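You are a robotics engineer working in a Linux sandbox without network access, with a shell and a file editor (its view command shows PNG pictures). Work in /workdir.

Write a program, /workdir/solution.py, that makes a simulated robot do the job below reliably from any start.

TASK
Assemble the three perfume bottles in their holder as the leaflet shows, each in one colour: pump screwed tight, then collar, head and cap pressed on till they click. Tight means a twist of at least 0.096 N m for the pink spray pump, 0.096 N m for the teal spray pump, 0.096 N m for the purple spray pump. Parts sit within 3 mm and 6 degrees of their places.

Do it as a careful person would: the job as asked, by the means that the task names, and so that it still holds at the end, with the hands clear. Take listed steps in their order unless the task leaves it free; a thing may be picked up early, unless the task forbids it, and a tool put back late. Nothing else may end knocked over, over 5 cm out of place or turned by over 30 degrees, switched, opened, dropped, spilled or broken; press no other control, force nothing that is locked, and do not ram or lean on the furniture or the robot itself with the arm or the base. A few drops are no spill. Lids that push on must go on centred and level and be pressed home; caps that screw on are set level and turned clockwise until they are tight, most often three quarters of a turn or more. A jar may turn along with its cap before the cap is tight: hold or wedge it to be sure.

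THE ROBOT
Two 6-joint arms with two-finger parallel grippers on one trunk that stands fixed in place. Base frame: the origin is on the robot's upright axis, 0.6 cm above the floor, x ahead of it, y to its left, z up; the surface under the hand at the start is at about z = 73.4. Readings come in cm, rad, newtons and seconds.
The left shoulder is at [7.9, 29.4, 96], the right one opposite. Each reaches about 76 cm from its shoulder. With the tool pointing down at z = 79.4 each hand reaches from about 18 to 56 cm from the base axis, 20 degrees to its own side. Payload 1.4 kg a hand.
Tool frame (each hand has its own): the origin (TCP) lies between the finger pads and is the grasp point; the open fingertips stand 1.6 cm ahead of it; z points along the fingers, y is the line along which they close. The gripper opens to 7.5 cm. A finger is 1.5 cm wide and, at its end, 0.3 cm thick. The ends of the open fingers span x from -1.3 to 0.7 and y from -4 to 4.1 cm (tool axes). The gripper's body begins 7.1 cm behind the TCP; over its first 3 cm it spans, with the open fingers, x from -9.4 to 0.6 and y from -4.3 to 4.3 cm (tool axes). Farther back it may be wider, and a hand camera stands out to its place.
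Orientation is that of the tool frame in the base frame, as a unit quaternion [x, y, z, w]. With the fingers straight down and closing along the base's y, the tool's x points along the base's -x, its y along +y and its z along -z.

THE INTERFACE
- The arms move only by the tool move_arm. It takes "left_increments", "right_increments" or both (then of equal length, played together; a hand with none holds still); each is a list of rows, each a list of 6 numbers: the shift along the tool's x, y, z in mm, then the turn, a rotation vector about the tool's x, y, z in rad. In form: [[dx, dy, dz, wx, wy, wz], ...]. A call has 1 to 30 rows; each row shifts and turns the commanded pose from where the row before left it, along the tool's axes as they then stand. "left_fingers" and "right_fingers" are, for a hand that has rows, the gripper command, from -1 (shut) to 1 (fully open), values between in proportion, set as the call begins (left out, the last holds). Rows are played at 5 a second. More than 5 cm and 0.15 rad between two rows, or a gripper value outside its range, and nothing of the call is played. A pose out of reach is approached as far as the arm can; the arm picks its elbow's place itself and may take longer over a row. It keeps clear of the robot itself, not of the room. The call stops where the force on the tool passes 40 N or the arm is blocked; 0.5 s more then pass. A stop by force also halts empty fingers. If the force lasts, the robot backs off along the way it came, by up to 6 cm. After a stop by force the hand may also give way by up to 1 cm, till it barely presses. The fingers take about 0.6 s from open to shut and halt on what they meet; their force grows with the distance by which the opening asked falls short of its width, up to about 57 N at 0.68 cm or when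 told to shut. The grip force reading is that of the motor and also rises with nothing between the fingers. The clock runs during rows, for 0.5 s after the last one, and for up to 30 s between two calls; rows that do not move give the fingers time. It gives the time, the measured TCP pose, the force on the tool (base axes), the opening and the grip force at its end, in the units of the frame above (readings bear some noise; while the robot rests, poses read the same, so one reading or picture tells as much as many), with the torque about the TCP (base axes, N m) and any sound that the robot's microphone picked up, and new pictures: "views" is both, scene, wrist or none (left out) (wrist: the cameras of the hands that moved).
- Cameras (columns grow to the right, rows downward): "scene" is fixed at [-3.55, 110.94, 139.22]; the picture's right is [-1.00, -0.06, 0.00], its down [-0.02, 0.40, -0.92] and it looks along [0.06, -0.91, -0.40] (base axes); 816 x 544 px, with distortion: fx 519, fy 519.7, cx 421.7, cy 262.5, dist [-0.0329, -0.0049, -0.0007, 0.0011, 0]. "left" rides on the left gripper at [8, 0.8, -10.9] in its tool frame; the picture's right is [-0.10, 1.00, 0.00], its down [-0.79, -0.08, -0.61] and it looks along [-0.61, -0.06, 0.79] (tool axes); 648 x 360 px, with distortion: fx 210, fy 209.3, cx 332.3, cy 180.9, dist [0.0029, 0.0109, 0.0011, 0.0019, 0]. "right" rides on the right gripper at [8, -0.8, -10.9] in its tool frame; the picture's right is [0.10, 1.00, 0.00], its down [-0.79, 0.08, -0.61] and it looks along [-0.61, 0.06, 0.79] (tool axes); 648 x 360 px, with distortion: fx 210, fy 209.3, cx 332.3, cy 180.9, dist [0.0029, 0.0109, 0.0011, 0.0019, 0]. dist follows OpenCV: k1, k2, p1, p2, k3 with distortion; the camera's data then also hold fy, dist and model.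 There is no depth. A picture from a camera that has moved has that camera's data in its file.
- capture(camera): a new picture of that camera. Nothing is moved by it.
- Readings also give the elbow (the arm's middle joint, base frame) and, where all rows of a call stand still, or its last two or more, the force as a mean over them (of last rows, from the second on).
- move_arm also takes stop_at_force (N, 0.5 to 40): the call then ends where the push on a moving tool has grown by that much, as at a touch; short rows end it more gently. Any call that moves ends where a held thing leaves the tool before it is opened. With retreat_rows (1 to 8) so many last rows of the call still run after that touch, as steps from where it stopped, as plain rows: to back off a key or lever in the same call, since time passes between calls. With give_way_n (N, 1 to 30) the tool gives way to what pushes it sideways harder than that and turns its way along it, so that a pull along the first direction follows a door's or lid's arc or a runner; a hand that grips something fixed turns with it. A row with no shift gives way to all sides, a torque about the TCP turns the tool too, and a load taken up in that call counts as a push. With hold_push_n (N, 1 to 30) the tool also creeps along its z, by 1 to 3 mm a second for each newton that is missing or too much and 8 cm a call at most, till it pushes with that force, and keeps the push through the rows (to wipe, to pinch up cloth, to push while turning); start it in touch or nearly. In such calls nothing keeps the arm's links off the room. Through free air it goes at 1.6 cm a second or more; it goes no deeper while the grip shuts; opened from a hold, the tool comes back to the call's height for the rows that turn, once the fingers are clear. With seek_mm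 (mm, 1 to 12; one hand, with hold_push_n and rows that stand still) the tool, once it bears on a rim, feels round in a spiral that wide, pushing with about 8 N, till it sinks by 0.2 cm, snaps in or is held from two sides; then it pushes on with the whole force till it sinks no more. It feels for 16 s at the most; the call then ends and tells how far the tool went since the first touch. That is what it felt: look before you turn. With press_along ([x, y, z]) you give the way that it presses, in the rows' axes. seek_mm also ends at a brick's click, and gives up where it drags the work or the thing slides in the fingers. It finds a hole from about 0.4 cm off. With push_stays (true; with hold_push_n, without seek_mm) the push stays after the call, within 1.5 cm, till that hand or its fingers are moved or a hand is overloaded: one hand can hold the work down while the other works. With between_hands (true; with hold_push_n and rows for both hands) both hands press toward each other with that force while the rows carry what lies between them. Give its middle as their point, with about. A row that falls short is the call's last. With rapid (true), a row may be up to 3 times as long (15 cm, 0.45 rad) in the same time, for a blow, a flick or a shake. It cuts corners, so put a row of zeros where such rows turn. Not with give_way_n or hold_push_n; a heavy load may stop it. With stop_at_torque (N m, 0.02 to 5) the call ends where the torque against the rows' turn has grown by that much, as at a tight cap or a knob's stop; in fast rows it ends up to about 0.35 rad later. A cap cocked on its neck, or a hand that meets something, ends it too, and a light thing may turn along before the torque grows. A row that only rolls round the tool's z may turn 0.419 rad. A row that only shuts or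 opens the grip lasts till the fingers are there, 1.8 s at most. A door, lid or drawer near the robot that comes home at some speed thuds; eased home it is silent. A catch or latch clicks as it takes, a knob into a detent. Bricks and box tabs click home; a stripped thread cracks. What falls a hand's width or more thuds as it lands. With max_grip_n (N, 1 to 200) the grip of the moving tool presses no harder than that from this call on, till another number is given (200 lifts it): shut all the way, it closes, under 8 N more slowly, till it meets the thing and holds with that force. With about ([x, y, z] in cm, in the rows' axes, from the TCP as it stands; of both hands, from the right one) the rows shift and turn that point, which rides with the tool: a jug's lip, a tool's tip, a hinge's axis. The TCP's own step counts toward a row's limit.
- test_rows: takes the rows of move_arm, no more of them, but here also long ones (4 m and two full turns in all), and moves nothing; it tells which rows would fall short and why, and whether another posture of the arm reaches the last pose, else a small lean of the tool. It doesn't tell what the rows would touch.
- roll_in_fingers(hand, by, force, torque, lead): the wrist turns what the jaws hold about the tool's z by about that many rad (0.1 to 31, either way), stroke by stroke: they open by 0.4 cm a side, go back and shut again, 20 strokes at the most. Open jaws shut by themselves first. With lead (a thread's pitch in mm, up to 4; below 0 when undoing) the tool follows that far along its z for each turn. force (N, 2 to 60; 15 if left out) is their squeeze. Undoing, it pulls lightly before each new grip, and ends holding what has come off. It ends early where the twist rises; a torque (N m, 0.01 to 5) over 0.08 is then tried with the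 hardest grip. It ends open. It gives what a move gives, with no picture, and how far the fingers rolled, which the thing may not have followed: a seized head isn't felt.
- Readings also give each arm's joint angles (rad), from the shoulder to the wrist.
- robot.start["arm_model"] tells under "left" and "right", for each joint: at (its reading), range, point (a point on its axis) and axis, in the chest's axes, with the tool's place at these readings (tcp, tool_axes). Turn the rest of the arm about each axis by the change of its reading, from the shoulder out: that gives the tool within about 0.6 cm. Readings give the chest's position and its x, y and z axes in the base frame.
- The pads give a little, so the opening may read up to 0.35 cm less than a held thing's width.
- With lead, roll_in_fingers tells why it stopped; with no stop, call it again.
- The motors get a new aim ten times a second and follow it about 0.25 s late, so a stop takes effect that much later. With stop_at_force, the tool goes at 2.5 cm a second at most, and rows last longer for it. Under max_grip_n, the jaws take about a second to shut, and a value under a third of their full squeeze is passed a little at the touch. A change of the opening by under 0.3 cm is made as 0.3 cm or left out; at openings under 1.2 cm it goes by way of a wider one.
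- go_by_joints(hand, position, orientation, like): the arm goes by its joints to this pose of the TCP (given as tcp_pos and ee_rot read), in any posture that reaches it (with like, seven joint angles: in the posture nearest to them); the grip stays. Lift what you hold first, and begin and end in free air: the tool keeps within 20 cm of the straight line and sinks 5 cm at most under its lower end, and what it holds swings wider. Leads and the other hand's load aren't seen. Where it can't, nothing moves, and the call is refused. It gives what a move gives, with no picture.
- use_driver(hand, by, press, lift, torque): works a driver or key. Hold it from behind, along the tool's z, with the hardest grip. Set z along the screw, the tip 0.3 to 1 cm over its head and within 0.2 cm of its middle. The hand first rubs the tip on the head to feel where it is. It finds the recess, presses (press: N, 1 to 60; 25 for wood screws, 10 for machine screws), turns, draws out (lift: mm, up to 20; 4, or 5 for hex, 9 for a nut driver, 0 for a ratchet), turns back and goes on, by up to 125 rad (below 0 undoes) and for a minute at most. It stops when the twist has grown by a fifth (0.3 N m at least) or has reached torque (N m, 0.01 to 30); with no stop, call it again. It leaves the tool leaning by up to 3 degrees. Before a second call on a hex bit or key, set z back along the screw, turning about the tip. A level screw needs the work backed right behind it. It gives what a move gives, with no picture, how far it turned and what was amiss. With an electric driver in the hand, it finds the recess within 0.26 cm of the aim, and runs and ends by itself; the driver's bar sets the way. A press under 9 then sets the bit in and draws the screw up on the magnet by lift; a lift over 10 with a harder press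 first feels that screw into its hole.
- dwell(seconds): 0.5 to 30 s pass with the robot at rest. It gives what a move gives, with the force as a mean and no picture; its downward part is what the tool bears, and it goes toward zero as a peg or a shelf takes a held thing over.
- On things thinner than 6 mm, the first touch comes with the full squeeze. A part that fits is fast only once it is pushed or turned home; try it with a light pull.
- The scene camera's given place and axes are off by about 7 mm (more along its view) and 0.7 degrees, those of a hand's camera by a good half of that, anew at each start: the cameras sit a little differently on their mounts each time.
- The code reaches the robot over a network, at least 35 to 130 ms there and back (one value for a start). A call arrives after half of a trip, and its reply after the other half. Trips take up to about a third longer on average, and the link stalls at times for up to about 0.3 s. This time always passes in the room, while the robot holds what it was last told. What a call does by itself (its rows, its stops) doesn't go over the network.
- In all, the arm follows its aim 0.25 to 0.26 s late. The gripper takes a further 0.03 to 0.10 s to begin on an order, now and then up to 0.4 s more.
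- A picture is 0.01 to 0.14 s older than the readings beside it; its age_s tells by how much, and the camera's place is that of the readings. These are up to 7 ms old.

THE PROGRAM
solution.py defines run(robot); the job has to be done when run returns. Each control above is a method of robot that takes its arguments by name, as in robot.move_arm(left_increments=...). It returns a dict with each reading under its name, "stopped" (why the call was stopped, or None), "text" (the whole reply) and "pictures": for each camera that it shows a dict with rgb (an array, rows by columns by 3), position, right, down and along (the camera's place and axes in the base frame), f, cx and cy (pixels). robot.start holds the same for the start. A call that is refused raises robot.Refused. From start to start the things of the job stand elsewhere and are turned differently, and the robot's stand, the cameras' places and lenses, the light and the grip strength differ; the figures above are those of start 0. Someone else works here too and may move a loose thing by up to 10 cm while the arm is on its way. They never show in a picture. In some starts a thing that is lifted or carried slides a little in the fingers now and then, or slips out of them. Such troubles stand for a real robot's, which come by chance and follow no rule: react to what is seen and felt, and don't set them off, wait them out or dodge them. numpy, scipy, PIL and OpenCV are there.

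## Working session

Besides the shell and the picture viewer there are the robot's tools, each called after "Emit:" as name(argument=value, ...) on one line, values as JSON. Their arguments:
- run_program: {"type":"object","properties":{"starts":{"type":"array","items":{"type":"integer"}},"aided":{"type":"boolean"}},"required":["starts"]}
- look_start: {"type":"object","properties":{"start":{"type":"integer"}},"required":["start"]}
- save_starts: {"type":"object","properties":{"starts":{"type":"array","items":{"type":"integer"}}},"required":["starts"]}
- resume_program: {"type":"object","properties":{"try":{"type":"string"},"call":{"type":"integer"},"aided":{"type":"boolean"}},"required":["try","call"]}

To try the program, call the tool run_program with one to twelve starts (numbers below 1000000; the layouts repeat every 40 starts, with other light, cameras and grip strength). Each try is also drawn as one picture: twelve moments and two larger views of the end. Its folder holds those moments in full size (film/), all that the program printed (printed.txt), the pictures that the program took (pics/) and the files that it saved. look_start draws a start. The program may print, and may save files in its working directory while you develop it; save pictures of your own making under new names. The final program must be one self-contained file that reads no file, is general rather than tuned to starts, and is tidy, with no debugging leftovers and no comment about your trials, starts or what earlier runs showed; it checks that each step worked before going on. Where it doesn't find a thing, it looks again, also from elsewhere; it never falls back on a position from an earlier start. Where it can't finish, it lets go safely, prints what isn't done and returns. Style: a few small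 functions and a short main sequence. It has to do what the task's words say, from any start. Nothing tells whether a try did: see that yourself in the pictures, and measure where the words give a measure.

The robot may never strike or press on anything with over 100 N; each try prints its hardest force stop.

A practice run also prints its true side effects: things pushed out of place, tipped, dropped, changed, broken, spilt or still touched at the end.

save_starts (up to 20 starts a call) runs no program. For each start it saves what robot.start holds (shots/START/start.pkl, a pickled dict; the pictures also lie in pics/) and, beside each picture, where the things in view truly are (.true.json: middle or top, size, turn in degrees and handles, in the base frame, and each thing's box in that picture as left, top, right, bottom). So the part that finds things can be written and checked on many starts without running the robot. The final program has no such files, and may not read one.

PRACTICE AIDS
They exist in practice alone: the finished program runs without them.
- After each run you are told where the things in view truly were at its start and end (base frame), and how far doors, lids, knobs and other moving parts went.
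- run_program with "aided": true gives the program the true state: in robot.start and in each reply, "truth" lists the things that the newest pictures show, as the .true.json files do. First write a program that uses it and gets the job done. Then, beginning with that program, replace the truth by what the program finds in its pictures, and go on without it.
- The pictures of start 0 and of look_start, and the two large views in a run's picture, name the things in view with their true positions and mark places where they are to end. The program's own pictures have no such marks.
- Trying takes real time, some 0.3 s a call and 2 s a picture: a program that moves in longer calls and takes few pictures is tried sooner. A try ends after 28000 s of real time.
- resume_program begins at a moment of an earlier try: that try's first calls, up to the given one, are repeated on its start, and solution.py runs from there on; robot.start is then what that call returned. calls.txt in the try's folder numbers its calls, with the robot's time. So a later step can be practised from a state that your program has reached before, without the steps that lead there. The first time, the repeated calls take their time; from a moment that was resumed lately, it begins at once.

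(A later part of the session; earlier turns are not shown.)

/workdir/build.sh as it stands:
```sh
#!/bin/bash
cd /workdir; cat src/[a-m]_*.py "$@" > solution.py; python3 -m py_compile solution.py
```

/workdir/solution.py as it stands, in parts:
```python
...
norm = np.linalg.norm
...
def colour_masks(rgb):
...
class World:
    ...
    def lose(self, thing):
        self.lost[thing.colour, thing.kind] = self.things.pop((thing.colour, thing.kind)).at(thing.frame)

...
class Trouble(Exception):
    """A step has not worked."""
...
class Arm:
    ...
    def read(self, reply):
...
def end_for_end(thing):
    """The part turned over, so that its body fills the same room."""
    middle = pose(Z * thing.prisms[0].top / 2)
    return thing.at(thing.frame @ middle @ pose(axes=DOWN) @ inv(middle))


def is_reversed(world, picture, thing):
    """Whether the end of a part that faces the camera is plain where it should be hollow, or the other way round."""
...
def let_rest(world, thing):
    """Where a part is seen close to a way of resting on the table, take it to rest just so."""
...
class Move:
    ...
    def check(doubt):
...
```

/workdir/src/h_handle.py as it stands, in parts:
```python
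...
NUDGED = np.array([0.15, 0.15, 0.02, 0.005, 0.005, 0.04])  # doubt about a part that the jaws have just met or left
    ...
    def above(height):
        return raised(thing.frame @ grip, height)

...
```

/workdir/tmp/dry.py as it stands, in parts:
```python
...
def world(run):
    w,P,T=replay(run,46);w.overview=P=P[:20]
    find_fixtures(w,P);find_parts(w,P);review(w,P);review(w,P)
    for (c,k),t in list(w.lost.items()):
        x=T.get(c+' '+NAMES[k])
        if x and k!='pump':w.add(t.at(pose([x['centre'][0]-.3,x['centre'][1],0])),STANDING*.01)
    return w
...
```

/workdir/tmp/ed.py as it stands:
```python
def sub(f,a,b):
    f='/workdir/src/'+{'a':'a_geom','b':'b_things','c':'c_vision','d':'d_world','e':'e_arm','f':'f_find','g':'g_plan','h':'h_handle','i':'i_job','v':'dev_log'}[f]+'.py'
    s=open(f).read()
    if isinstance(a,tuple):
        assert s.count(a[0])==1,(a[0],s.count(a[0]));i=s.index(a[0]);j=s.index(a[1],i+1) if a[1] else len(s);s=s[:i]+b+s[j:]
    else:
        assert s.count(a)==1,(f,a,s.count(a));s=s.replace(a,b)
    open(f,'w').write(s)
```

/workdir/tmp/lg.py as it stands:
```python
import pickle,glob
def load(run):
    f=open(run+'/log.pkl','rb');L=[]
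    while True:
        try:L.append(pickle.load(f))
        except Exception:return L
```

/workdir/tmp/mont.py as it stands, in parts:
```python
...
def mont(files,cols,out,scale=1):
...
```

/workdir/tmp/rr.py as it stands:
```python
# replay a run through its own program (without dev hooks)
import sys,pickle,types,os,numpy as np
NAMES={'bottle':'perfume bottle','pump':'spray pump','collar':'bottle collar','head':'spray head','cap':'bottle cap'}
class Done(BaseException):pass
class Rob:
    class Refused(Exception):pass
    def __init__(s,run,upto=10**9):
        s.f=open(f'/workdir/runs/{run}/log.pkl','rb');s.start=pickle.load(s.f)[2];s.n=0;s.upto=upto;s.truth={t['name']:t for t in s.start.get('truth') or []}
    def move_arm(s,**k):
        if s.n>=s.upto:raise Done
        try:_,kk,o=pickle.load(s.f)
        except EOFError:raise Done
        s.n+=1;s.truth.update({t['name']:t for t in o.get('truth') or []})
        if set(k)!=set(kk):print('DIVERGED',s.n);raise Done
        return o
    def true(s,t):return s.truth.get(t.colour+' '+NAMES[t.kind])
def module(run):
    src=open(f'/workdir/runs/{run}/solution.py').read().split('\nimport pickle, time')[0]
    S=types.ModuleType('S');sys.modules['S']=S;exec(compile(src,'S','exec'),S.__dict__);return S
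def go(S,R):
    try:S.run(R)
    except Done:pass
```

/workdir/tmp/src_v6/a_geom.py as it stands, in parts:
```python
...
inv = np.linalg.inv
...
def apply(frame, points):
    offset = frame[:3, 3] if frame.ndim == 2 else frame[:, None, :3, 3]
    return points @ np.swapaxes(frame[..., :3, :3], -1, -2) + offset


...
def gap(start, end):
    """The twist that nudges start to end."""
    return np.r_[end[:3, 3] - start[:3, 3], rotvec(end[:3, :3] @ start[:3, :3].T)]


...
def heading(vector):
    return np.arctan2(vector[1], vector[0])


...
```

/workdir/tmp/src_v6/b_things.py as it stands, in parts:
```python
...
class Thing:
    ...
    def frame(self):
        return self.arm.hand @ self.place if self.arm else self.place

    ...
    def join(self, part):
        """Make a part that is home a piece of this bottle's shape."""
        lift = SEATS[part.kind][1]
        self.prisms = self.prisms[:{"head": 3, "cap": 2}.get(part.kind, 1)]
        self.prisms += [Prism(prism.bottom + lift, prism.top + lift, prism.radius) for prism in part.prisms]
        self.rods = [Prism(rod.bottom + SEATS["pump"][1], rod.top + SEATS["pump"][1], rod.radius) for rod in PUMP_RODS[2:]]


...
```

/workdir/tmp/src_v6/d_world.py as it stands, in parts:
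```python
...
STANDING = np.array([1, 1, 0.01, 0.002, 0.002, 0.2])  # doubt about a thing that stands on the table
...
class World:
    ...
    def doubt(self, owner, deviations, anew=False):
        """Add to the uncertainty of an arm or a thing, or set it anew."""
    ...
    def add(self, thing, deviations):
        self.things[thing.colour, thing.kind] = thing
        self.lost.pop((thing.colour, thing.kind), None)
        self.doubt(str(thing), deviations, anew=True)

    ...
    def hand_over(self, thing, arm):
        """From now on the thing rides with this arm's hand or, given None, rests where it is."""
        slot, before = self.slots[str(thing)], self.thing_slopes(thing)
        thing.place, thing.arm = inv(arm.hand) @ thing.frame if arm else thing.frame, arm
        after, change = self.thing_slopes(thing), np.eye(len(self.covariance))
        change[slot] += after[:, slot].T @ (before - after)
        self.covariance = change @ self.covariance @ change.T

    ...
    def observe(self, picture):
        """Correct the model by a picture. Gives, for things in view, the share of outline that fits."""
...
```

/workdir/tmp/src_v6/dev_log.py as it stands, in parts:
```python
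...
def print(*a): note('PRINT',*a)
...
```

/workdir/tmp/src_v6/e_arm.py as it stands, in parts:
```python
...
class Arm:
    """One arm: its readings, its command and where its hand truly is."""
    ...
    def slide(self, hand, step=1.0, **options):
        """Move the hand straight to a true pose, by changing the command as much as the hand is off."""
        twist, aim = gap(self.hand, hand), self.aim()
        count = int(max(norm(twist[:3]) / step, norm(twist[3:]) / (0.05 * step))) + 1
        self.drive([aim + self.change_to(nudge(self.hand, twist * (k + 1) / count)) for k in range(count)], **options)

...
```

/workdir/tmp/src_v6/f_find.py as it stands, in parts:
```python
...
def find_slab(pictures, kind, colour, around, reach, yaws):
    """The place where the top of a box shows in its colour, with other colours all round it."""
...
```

```bash
cd /workdir/tmp && export OMP_NUM_THREADS=1 && cat > chk.py <<'E'
from rr import *
import glob,multiprocessing,inspect
np.set_printoptions(precision=2,suppress=True,linewidth=170)
def one(run):
    S=module(run);R=Rob(run);out=[];tr=S.track;S.print=lambda *a:None;last={}
    lk=S.Arm.look
    def look(a):last['s']=r=lk(a);return r
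    S.Arm.look=look
    al=[]
    def track(w,a,t,d):
        r=tr(w,a,t,d)
        if inspect.stack(0)[1].function=='check' and t in last['s']:
            s=last['s'][t];al.append(s)
            if .25<s<.7:
                st,cov={e:vars(e).copy() for e in(*w.arms,*w.things.values())},w.covariance.copy();f0=t.frame;res=[]
                for f in(1,2.5):
                    w.doubt(str(t),f*.4*S.LYING);b=w.observe(a.picture).get(t,0);res.append(f'{b:.2f}'+(f' *{S.gap(f0,t.frame)}' if b>s+.25 else ''))
                    w.covariance=cov.copy()
                    for e,x in st.items():vars(e).update(x)
                out.append(f'{run} {R.n} {t} {s:.2f} {res}')
        return r
    S.track=track;go(S,R)
    return '\n'.join(out+[f'{run} n={len(al)} end {R.n}'])
if __name__=='__main__':
    runs=[os.path.basename(d) for a in sys.argv[1:] for d in sorted(glob.glob('/workdir/runs/'+a))]
    for r in multiprocessing.Pool(2,maxtasksperchild=1).imap(one,runs):print(r,flush=True)
E
timeout 570 python chk.py '033_*'
```

```text
033_start2 289 pink pump 0.46 ['0.50', '0.66']
033_start2 291 pink pump 0.51 ['0.56', '0.60']
033_start2 n=39 end 1561
033_start21 44 pink pump 0.64 ['0.64', '0.70']
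033_start21 46 pink pump 0.55 ['0.50', '0.59']
033_start21 871 pink collar 0.58 ['0.84 *[ 0.21  0.06 -0.11  0.    0.01  0.01]', '0.81']
033_start21 n=36 end 1478
033_start29 173 purple bottle 0.66 ['0.66', '0.67']
033_start29 n=35 end 1479
033_start36 231 purple bottle 0.69 ['0.72', '0.71']
033_start36 n=35 end 1414
033_start37 174 purple bottle 0.43 ['0.52', '0.54']
033_start37 1043 pink collar 0.68 ['0.88', '0.95 *[ 0.32636806 -0.01477688 -0.42424806 -0.00300132  0.04722899  0.03901015]']
033_start37 n=43 end 1610
033_start38 n=37 end 1389
033_start39 281 pink pump 0.65 ['0.65', '0.67']
033_start39 408 pink pump 0.59 ['0.59', '0.59']
033_start39 410 pink pump 0.68 ['0.75', '0.79']
033_start39 n=38 end 1663
033_start4 535 purple pump 0.62 ['0.62', '0.65']
033_start4 604 purple pump 0.70 ['0.73', '1.00 *[-0.07143954 -0.08070524 -0.01907968  0.09611797 -0.12643463 -0.00162856]']
033_start4 606 purple pump 0.64 ['0.72', '0.96 *[-0.09024761 -0.06560541 -0.07734924  0.06940998 -0.11716831 -0.00531739]']
033_start4 n=30 end 1262
```

```bash
cd /workdir/tmp && export OMP_NUM_THREADS=1 && cat > msk.py <<'E'
import sys,pickle;sys.path[:0]=['/workdir']
from solution import *;from mont import *
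ims=[]
for a in sys.argv[1:]:
    run,w,c=a.split(':');f=open(f'/workdir/runs/{run}/log.pkl','rb');n=-1
    while 1:
        _,k,o=pickle.load(f);n+=1
        if n>=int(w) and o.get('pictures'):break
    rgb=list(o['pictures'].values())[-1]['rgb'];m=colour_masks(rgb)[c]
    for im in(rgb[...,::-1],np.dstack([m]*3)):
        ims.append(cv2.resize(im[40:220,230:450],None,fx=2,fy=2,interpolation=cv2.INTER_NEAREST))
mont(ims,4,'/workdir/tmp/a.png',1)
E
python msk.py 033_start37:174:purple 033_start37:176:purple 033_start37:180:purple 033_start37:185:purple; python - <<'E'
import pickle
f=open('/workdir/runs/033_start37/log.pkl','rb');last=None
for n in range(190):
    _,k,o=pickle.load(f)
    for t in o.get('truth') or []:
        if t['name']=='purple perfume bottle' and t['centre']!=last:last=t['centre'];print(n,last,t['yaw'])
f=open('/workdir/runs/033_start37/saves.pkl','rb')
for i in range(3):
    n,s=pickle.load(f);print(n,[(t['colour'],t['kind'],t['place'][:3,3].round(1).tolist()) for t in s['things'] if t['kind'] in('bottle','cap')])
E
```

```text
0 [26.2, 1.4, 76.4] -160.0
188 [20.0, -1.0, 75.4] 18.0
42 [('pink', 'bottle', [25.5, 13.2, 0.0]), ('teal', 'bottle', [32.2, 27.6, 0.0]), ('purple', 'bottle', [26.0, 3.0, 0.0]), ('pink', 'cap', [32.9, 11.4, -0.0]), ('teal', 'cap', [51.2, 28.8, 0.0]), ('purple', 'cap', [45.2, 19.0, 0.0])]
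106 [('pink', 'bottle', [41.2, 4.6, 0.6]), ('teal', 'bottle', [32.1, 27.6, 0.0]), ('purple', 'bottle', [25.9, 3.0, 0.0]), ('pink', 'cap', [32.8, 11.4, -0.0]), ('teal', 'cap', [51.1, 28.8, -0.0]), ('purple', 'cap', [45.1, 19.0, 0.0])]
171 [('pink', 'bottle', [41.2, 4.6, 0.6]), ('teal', 'bottle', [41.9, -3.9, 0.5]), ('purple', 'bottle', [25.9, 3.0, 0.0]), ('pink', 'cap', [32.8, 11.5, -0.0]), ('teal', 'cap', [51.1, 28.8, -0.0]), ('purple', 'cap', [45.1, 19.1, 0.0])]
```

View /workdir/tmp/a.png

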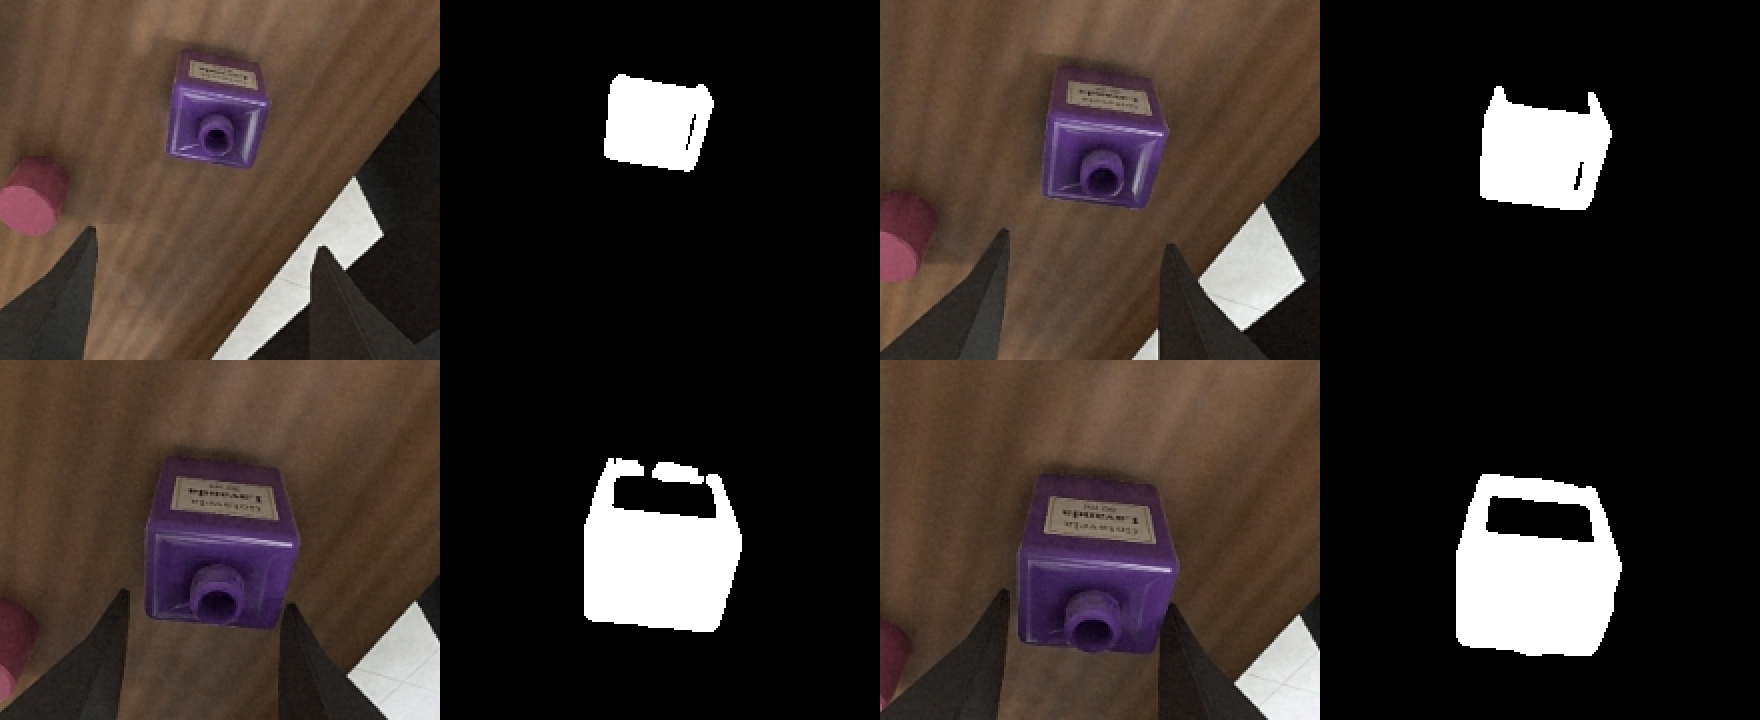

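```bash
cd /workdir && export OMP_NUM_THREADS=1 && python - <<'E'
import pickle,glob,numpy as np,sys,re
from solution import *
NAMES={'bottle':'perfume bottle','pump':'spray pump','collar':'bottle collar','head':'spray head','cap':'bottle cap'}
np.set_printoptions(precision=2,suppress=True)
N=0
for d in sorted(glob.glob('runs/02[79]_*')+glob.glob('runs/03[023]*')):
    try:n,s=pickle.load(open(d+'/saves.pkl','rb'))
    except Exception: continue
    if n>60:continue
    f=open(d+'/log.pkl','rb');T={}
    for i in range(n+1):T.update({t['name']:t for t in pickle.load(f)[2].get('truth') or []})
    E={(t['colour'],t['kind']):t['place'][:2,3]-T[t['colour']+' '+NAMES[t['kind']]]['centre'][:2] for t in s['things'] if t['kind'] in NAMES and t['kind']!='pump' and t['colour']+' '+NAMES[t['kind']] in T}
    m=np.median(list(E.values()),axis=0);N+=1
    bad={k:v-m for k,v in E.items() if norm(v-m)>.5}
    if bad:print(d,bad)
    for l in open(d+'/notes.txt'):
        if 'picked' in l:
            v=np.array(l.split('[')[-1].strip(']\n').split(),float)
            if norm(v[:3])>.45 or norm(v[3:5])>.09:print('   ',d,l.strip())
print(N)
E
```

```text
    runs/029_start22 [122]   picked 4.16 22.3 [-0.35 -0.04 -0.35 -0.   -0.   -0.  ]
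    runs/030_start23 [144]   picked 2.58 20.6 [-0.32  0.04  0.46 -0.01 -0.   -0.02]
    runs/030_start5 [420]   picked 2.0 24.5 [-0.21  0.02  0.51 -0.03 -0.   -0.02]
runs/030_start8 {('teal', 'bottle'): array([-0.82, -0.72])}
runs/032_start32 {('pink', 'bottle'): array([-0.45,  0.37])}
    runs/033_start29 [131]   picked 4.16 24.5 [-0.4   0.03 -0.26  0.   -0.   -0.  ]
runs/033_start37 {('purple', 'bottle'): array([-0.51,  1.59])}
    runs/033_start4 [199]   picked 4.17 21.9 [-0.53 -0.01 -0.04 -0.    0.   -0.  ]
17
```

```bash
cd /workdir/tmp && export OMP_NUM_THREADS=1 && cat > chk2.py <<'E'
from rr import *
import glob,multiprocessing,inspect
np.set_printoptions(precision=2,suppress=True,linewidth=170)
def one(run):
    S=module(run);R=Rob(run);out=[];S.print=lambda *a:None
    lk=S.Arm.look;al=[]
    def look(a):
        r=lk(a);fr=sys._getframe(1);w=a.world
        if fr.f_code.co_name=='track':fr=sys._getframe(2)
        if fr.f_code.co_name in('reach','grasp') and fr.f_locals['thing'] in r:
            t=fr.f_locals['thing'];s=r[t];al.append(s)
            if s<=.3:
                st,cov={e:vars(e).copy() for e in(*w.arms,*w.things.values())},w.covariance.copy();f0=t.frame;res=[]
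                for f in(1,2.5):
                    w.doubt(str(t),f*.4*S.LYING);b=w.observe(a.picture).get(t,0);res.append(f'{b:.2f}'+(f' *{S.gap(f0,t.frame).round(2)}' if b>s+.25 else ''))
                    w.covariance=cov.copy()
                    for e,x in st.items():vars(e).update(x)
                out.append(f'{run} {R.n} {fr.f_code.co_name}{fr.f_lineno-fr.f_code.co_firstlineno} {t} {s:.2f} {res}')
        return r
    S.Arm.look=look;go(S,R)
    return '\n'.join(out+[f'{run} n={len(al)} end {R.n}'])
if __name__=='__main__':
    runs=[os.path.basename(d) for a in sys.argv[1:] for d in sorted(glob.glob('/workdir/runs/'+a))]
    for r in multiprocessing.Pool(2,maxtasksperchild=1).imap(one,runs):print(r,flush=True)
E
python chk2.py '033_*' '032_*'
```

```text
033_start2 361 grasp4 pink pump 0.24 ['0.97 *[-0.09 -0.56 -0.31  0.12  0.    0.  ]', '1.00 *[-0.03 -0.52 -0.37  0.19  0.01  0.03]']
033_start2 n=56 end 1561
033_start21 n=51 end 1478
033_start29 n=54 end 1479
033_start36 n=51 end 1414
033_start37 180 reach23 purple bottle 0.08 ['0.56 *[ 0.38 -1.35 -0.02  0.05  0.04  0.  ]', '0.59 *[ 0.4  -1.42  0.01  0.03  0.03  0.  ]']
033_start37 185 reach27 purple bottle 0.07 ['0.92 *[ 0.43 -1.45  0.    0.03  0.03 -0.  ]', '0.99 *[ 0.44 -1.48  0.05  0.03  0.03 -0.  ]']
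033_start37 187 grasp4 purple bottle 0.00 ['1.00 *[ 0.47 -1.45  0.04  0.03  0.02 -0.01]', '1.00 *[ 0.47 -1.46  0.07  0.04  0.03 -0.01]']
033_start37 209 grasp4 purple bottle 0.25 ['0.25', '0.25']
033_start37 n=63 end 1610
033_start38 n=51 end 1389
033_start39 n=57 end 1663
033_start4 n=37 end 1262
032_start11 n=52 end 1485
032_start13 n=57 end 1603
Still running in the background as job /tmp/bash_jobs.1000/198dd8743d55 (pid 10109).
```

```bash
cd /workdir/tmp && export OMP_NUM_THREADS=1 && python - <<'E'
from ed import sub
sub('h','''    arm.slide(above(0.7))
    arm.look()
''','''    arm.slide(above(0.7))
    track(world, arm, thing, 0.01 * STANDING)
''')
sub('h','''    track(world, arm, thing, NUDGED)
    world.hand_over(thing, arm)''','''    world.doubt(str(thing), NUDGED)
    arm.look()
    world.hand_over(thing, arm)''')
sub('f','''    yaws = heading(holder.frame[:, 0]) + np.arange(-0.3, 0.31, 0.03)
    world.add(find_slab(pictures, "block", "white", apply(holder.frame, -19 * Y), 9, yaws)[1], STANDING)
''','''    beside = apply(holder.frame, -4 * X - 19 * Y)  # the block stands square to the holder, past its right end
    world.add(find_slab(pictures, "block", "white", beside, 1.5, [heading(holder.frame[:, 0])])[1], STANDING)
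''')
E
cd .. && ./build.sh && cd tmp && cat > blk.py <<'E'
from dry import *
for r in sys.argv[1:]:
    w=world('/workdir/runs/'+r);b=inv(w.things['pale','holder'].frame)@w.things['white','block'].frame;print(r,b[:3,3],heading(b[:,0]))
E
python blk.py 033_start4 030_start23 032_start35 033_start2
```

```text
033_start4 [ -3.97 -18.99  -0.04] 0.0007865036160731789
030_start23 [ -4.12 -18.86  -0.  ] 0.003365434300678206
032_start35 [ -4.01 -18.97  -0.06] -0.0032549109261249187
033_start2 [ -3.99 -18.94  -0.01] -0.0012330443116390928
```

```bash
tail -n 14 /tmp/bash_jobs.1000/198dd8743d55/stdout
```

```text
033_start4 n=37 end 1262
032_start11 n=52 end 1485
032_start13 n=57 end 1603
032_start15 110 reach27 teal pump 0.23 ['0.89 *[ 0.26  0.12 -0.02  0.02  0.02 -0.  ]', '0.89 *[ 0.28  0.1  -0.06  0.03  0.03  0.  ]']
032_start15 n=66 end 1932
032_start18 n=54 end 1500
032_start29 n=46 end 2663
032_start31 n=54 end 1472
032_start32 n=60 end 1573
032_start33 n=55 end 1854
032_start34 1280 reach23 pink head 0.00 ['0.00', '0.00']
032_start34 1285 reach27 pink head 0.00 ['0.00', '0.00']
032_start34 n=67 end 1671
032_start35 n=51 end 1610
```

```bash
cd /workdir/tmp && awk -F'[][]' '$2>=1260 && $2<=1310' ../runs/032_start34/notes.txt | cut -c1-170; python show.py 032_start34 m 1268 1273 1275 1280 1285 1290
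```

```text
[1260]   lower 0.7 0.1 -0.3 T [0.1 0. ] top 7.1 yaw 7.0 tilt 0 btilt 0
[1265]   ! {'heard': 'snap'} 
[1266]   press True 21 2.59 T [0. 0.] top 6.9 yaw 7.0 tilt 0 btilt 0
[1272] ADVANCE pink head [49.19 28.72  0.62] up 1.00 cpu 101
[1272]   plan pink head 6.4 left seat lean 12 rel 12 w 1.36
[1286] PRINT Trying again, since the left jaws shut to 0.06 cm on something 1.4 cm wide.
[1288] ADVANCE pink head [49.18 28.68  0.62] up 1.00 cpu 102
[1288]   plan pink head 5.1 left seat lean 12 rel 12 w 1.36
[1290] PRINT Trying again, since the pink head isn't where it was.
[1290] SEARCH pink head
[1294]   found pink head 0.71 [56.3  25.85  0.65] 1.0
[1294] ADVANCE teal head [43.63 35.86  0.61] up 1.00 cpu 104
[1294]   plan teal head 6.5 left seat lean 18 rel 18 w 1.36
[1310]   picked 1.31 21.5 [-0.17 -0.    0.01  0.    0.    0.  ]
```

View /workdir/tmp/a.png

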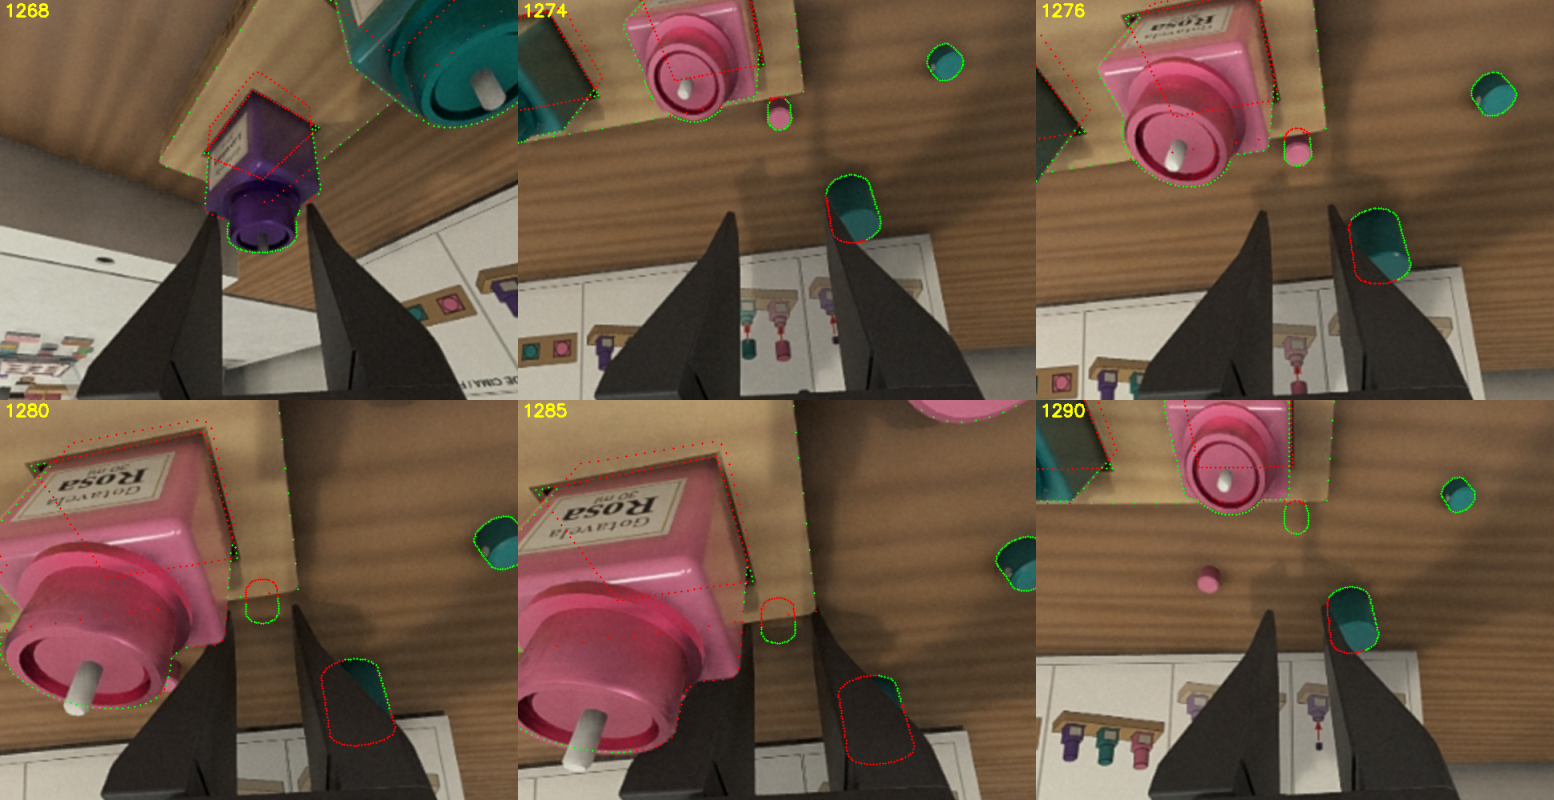

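```bash
cd /workdir/tmp && python - <<'E'
from ed import sub
sub('h',('    def check(doubt):','    arm.tried.append(above(0))'),'''    def check(doubt, ends_in_view=True):
        if not track(world, arm, thing, doubt * STANDING):
            world.lose(thing)
            raise Trouble(f"the {thing} isn't where it was")
        if ends_in_view and thing.tumbled and is_reversed(world, arm.picture, thing):
            world.add(end_for_end(thing), 0.2 * STANDING)
            raise Trouble(f"the {thing} lies the other way round")
        let_rest(world, thing)

''')
sub('h','    track(world, arm, thing, 0.01 * STANDING)\n','    check(0.01, ends_in_view=False)\n')
E
cd .. && ./build.sh src/dev_log.py && python -c "import ast;ast.parse(open('solution.py').read())"
```

```text
(no output)
```

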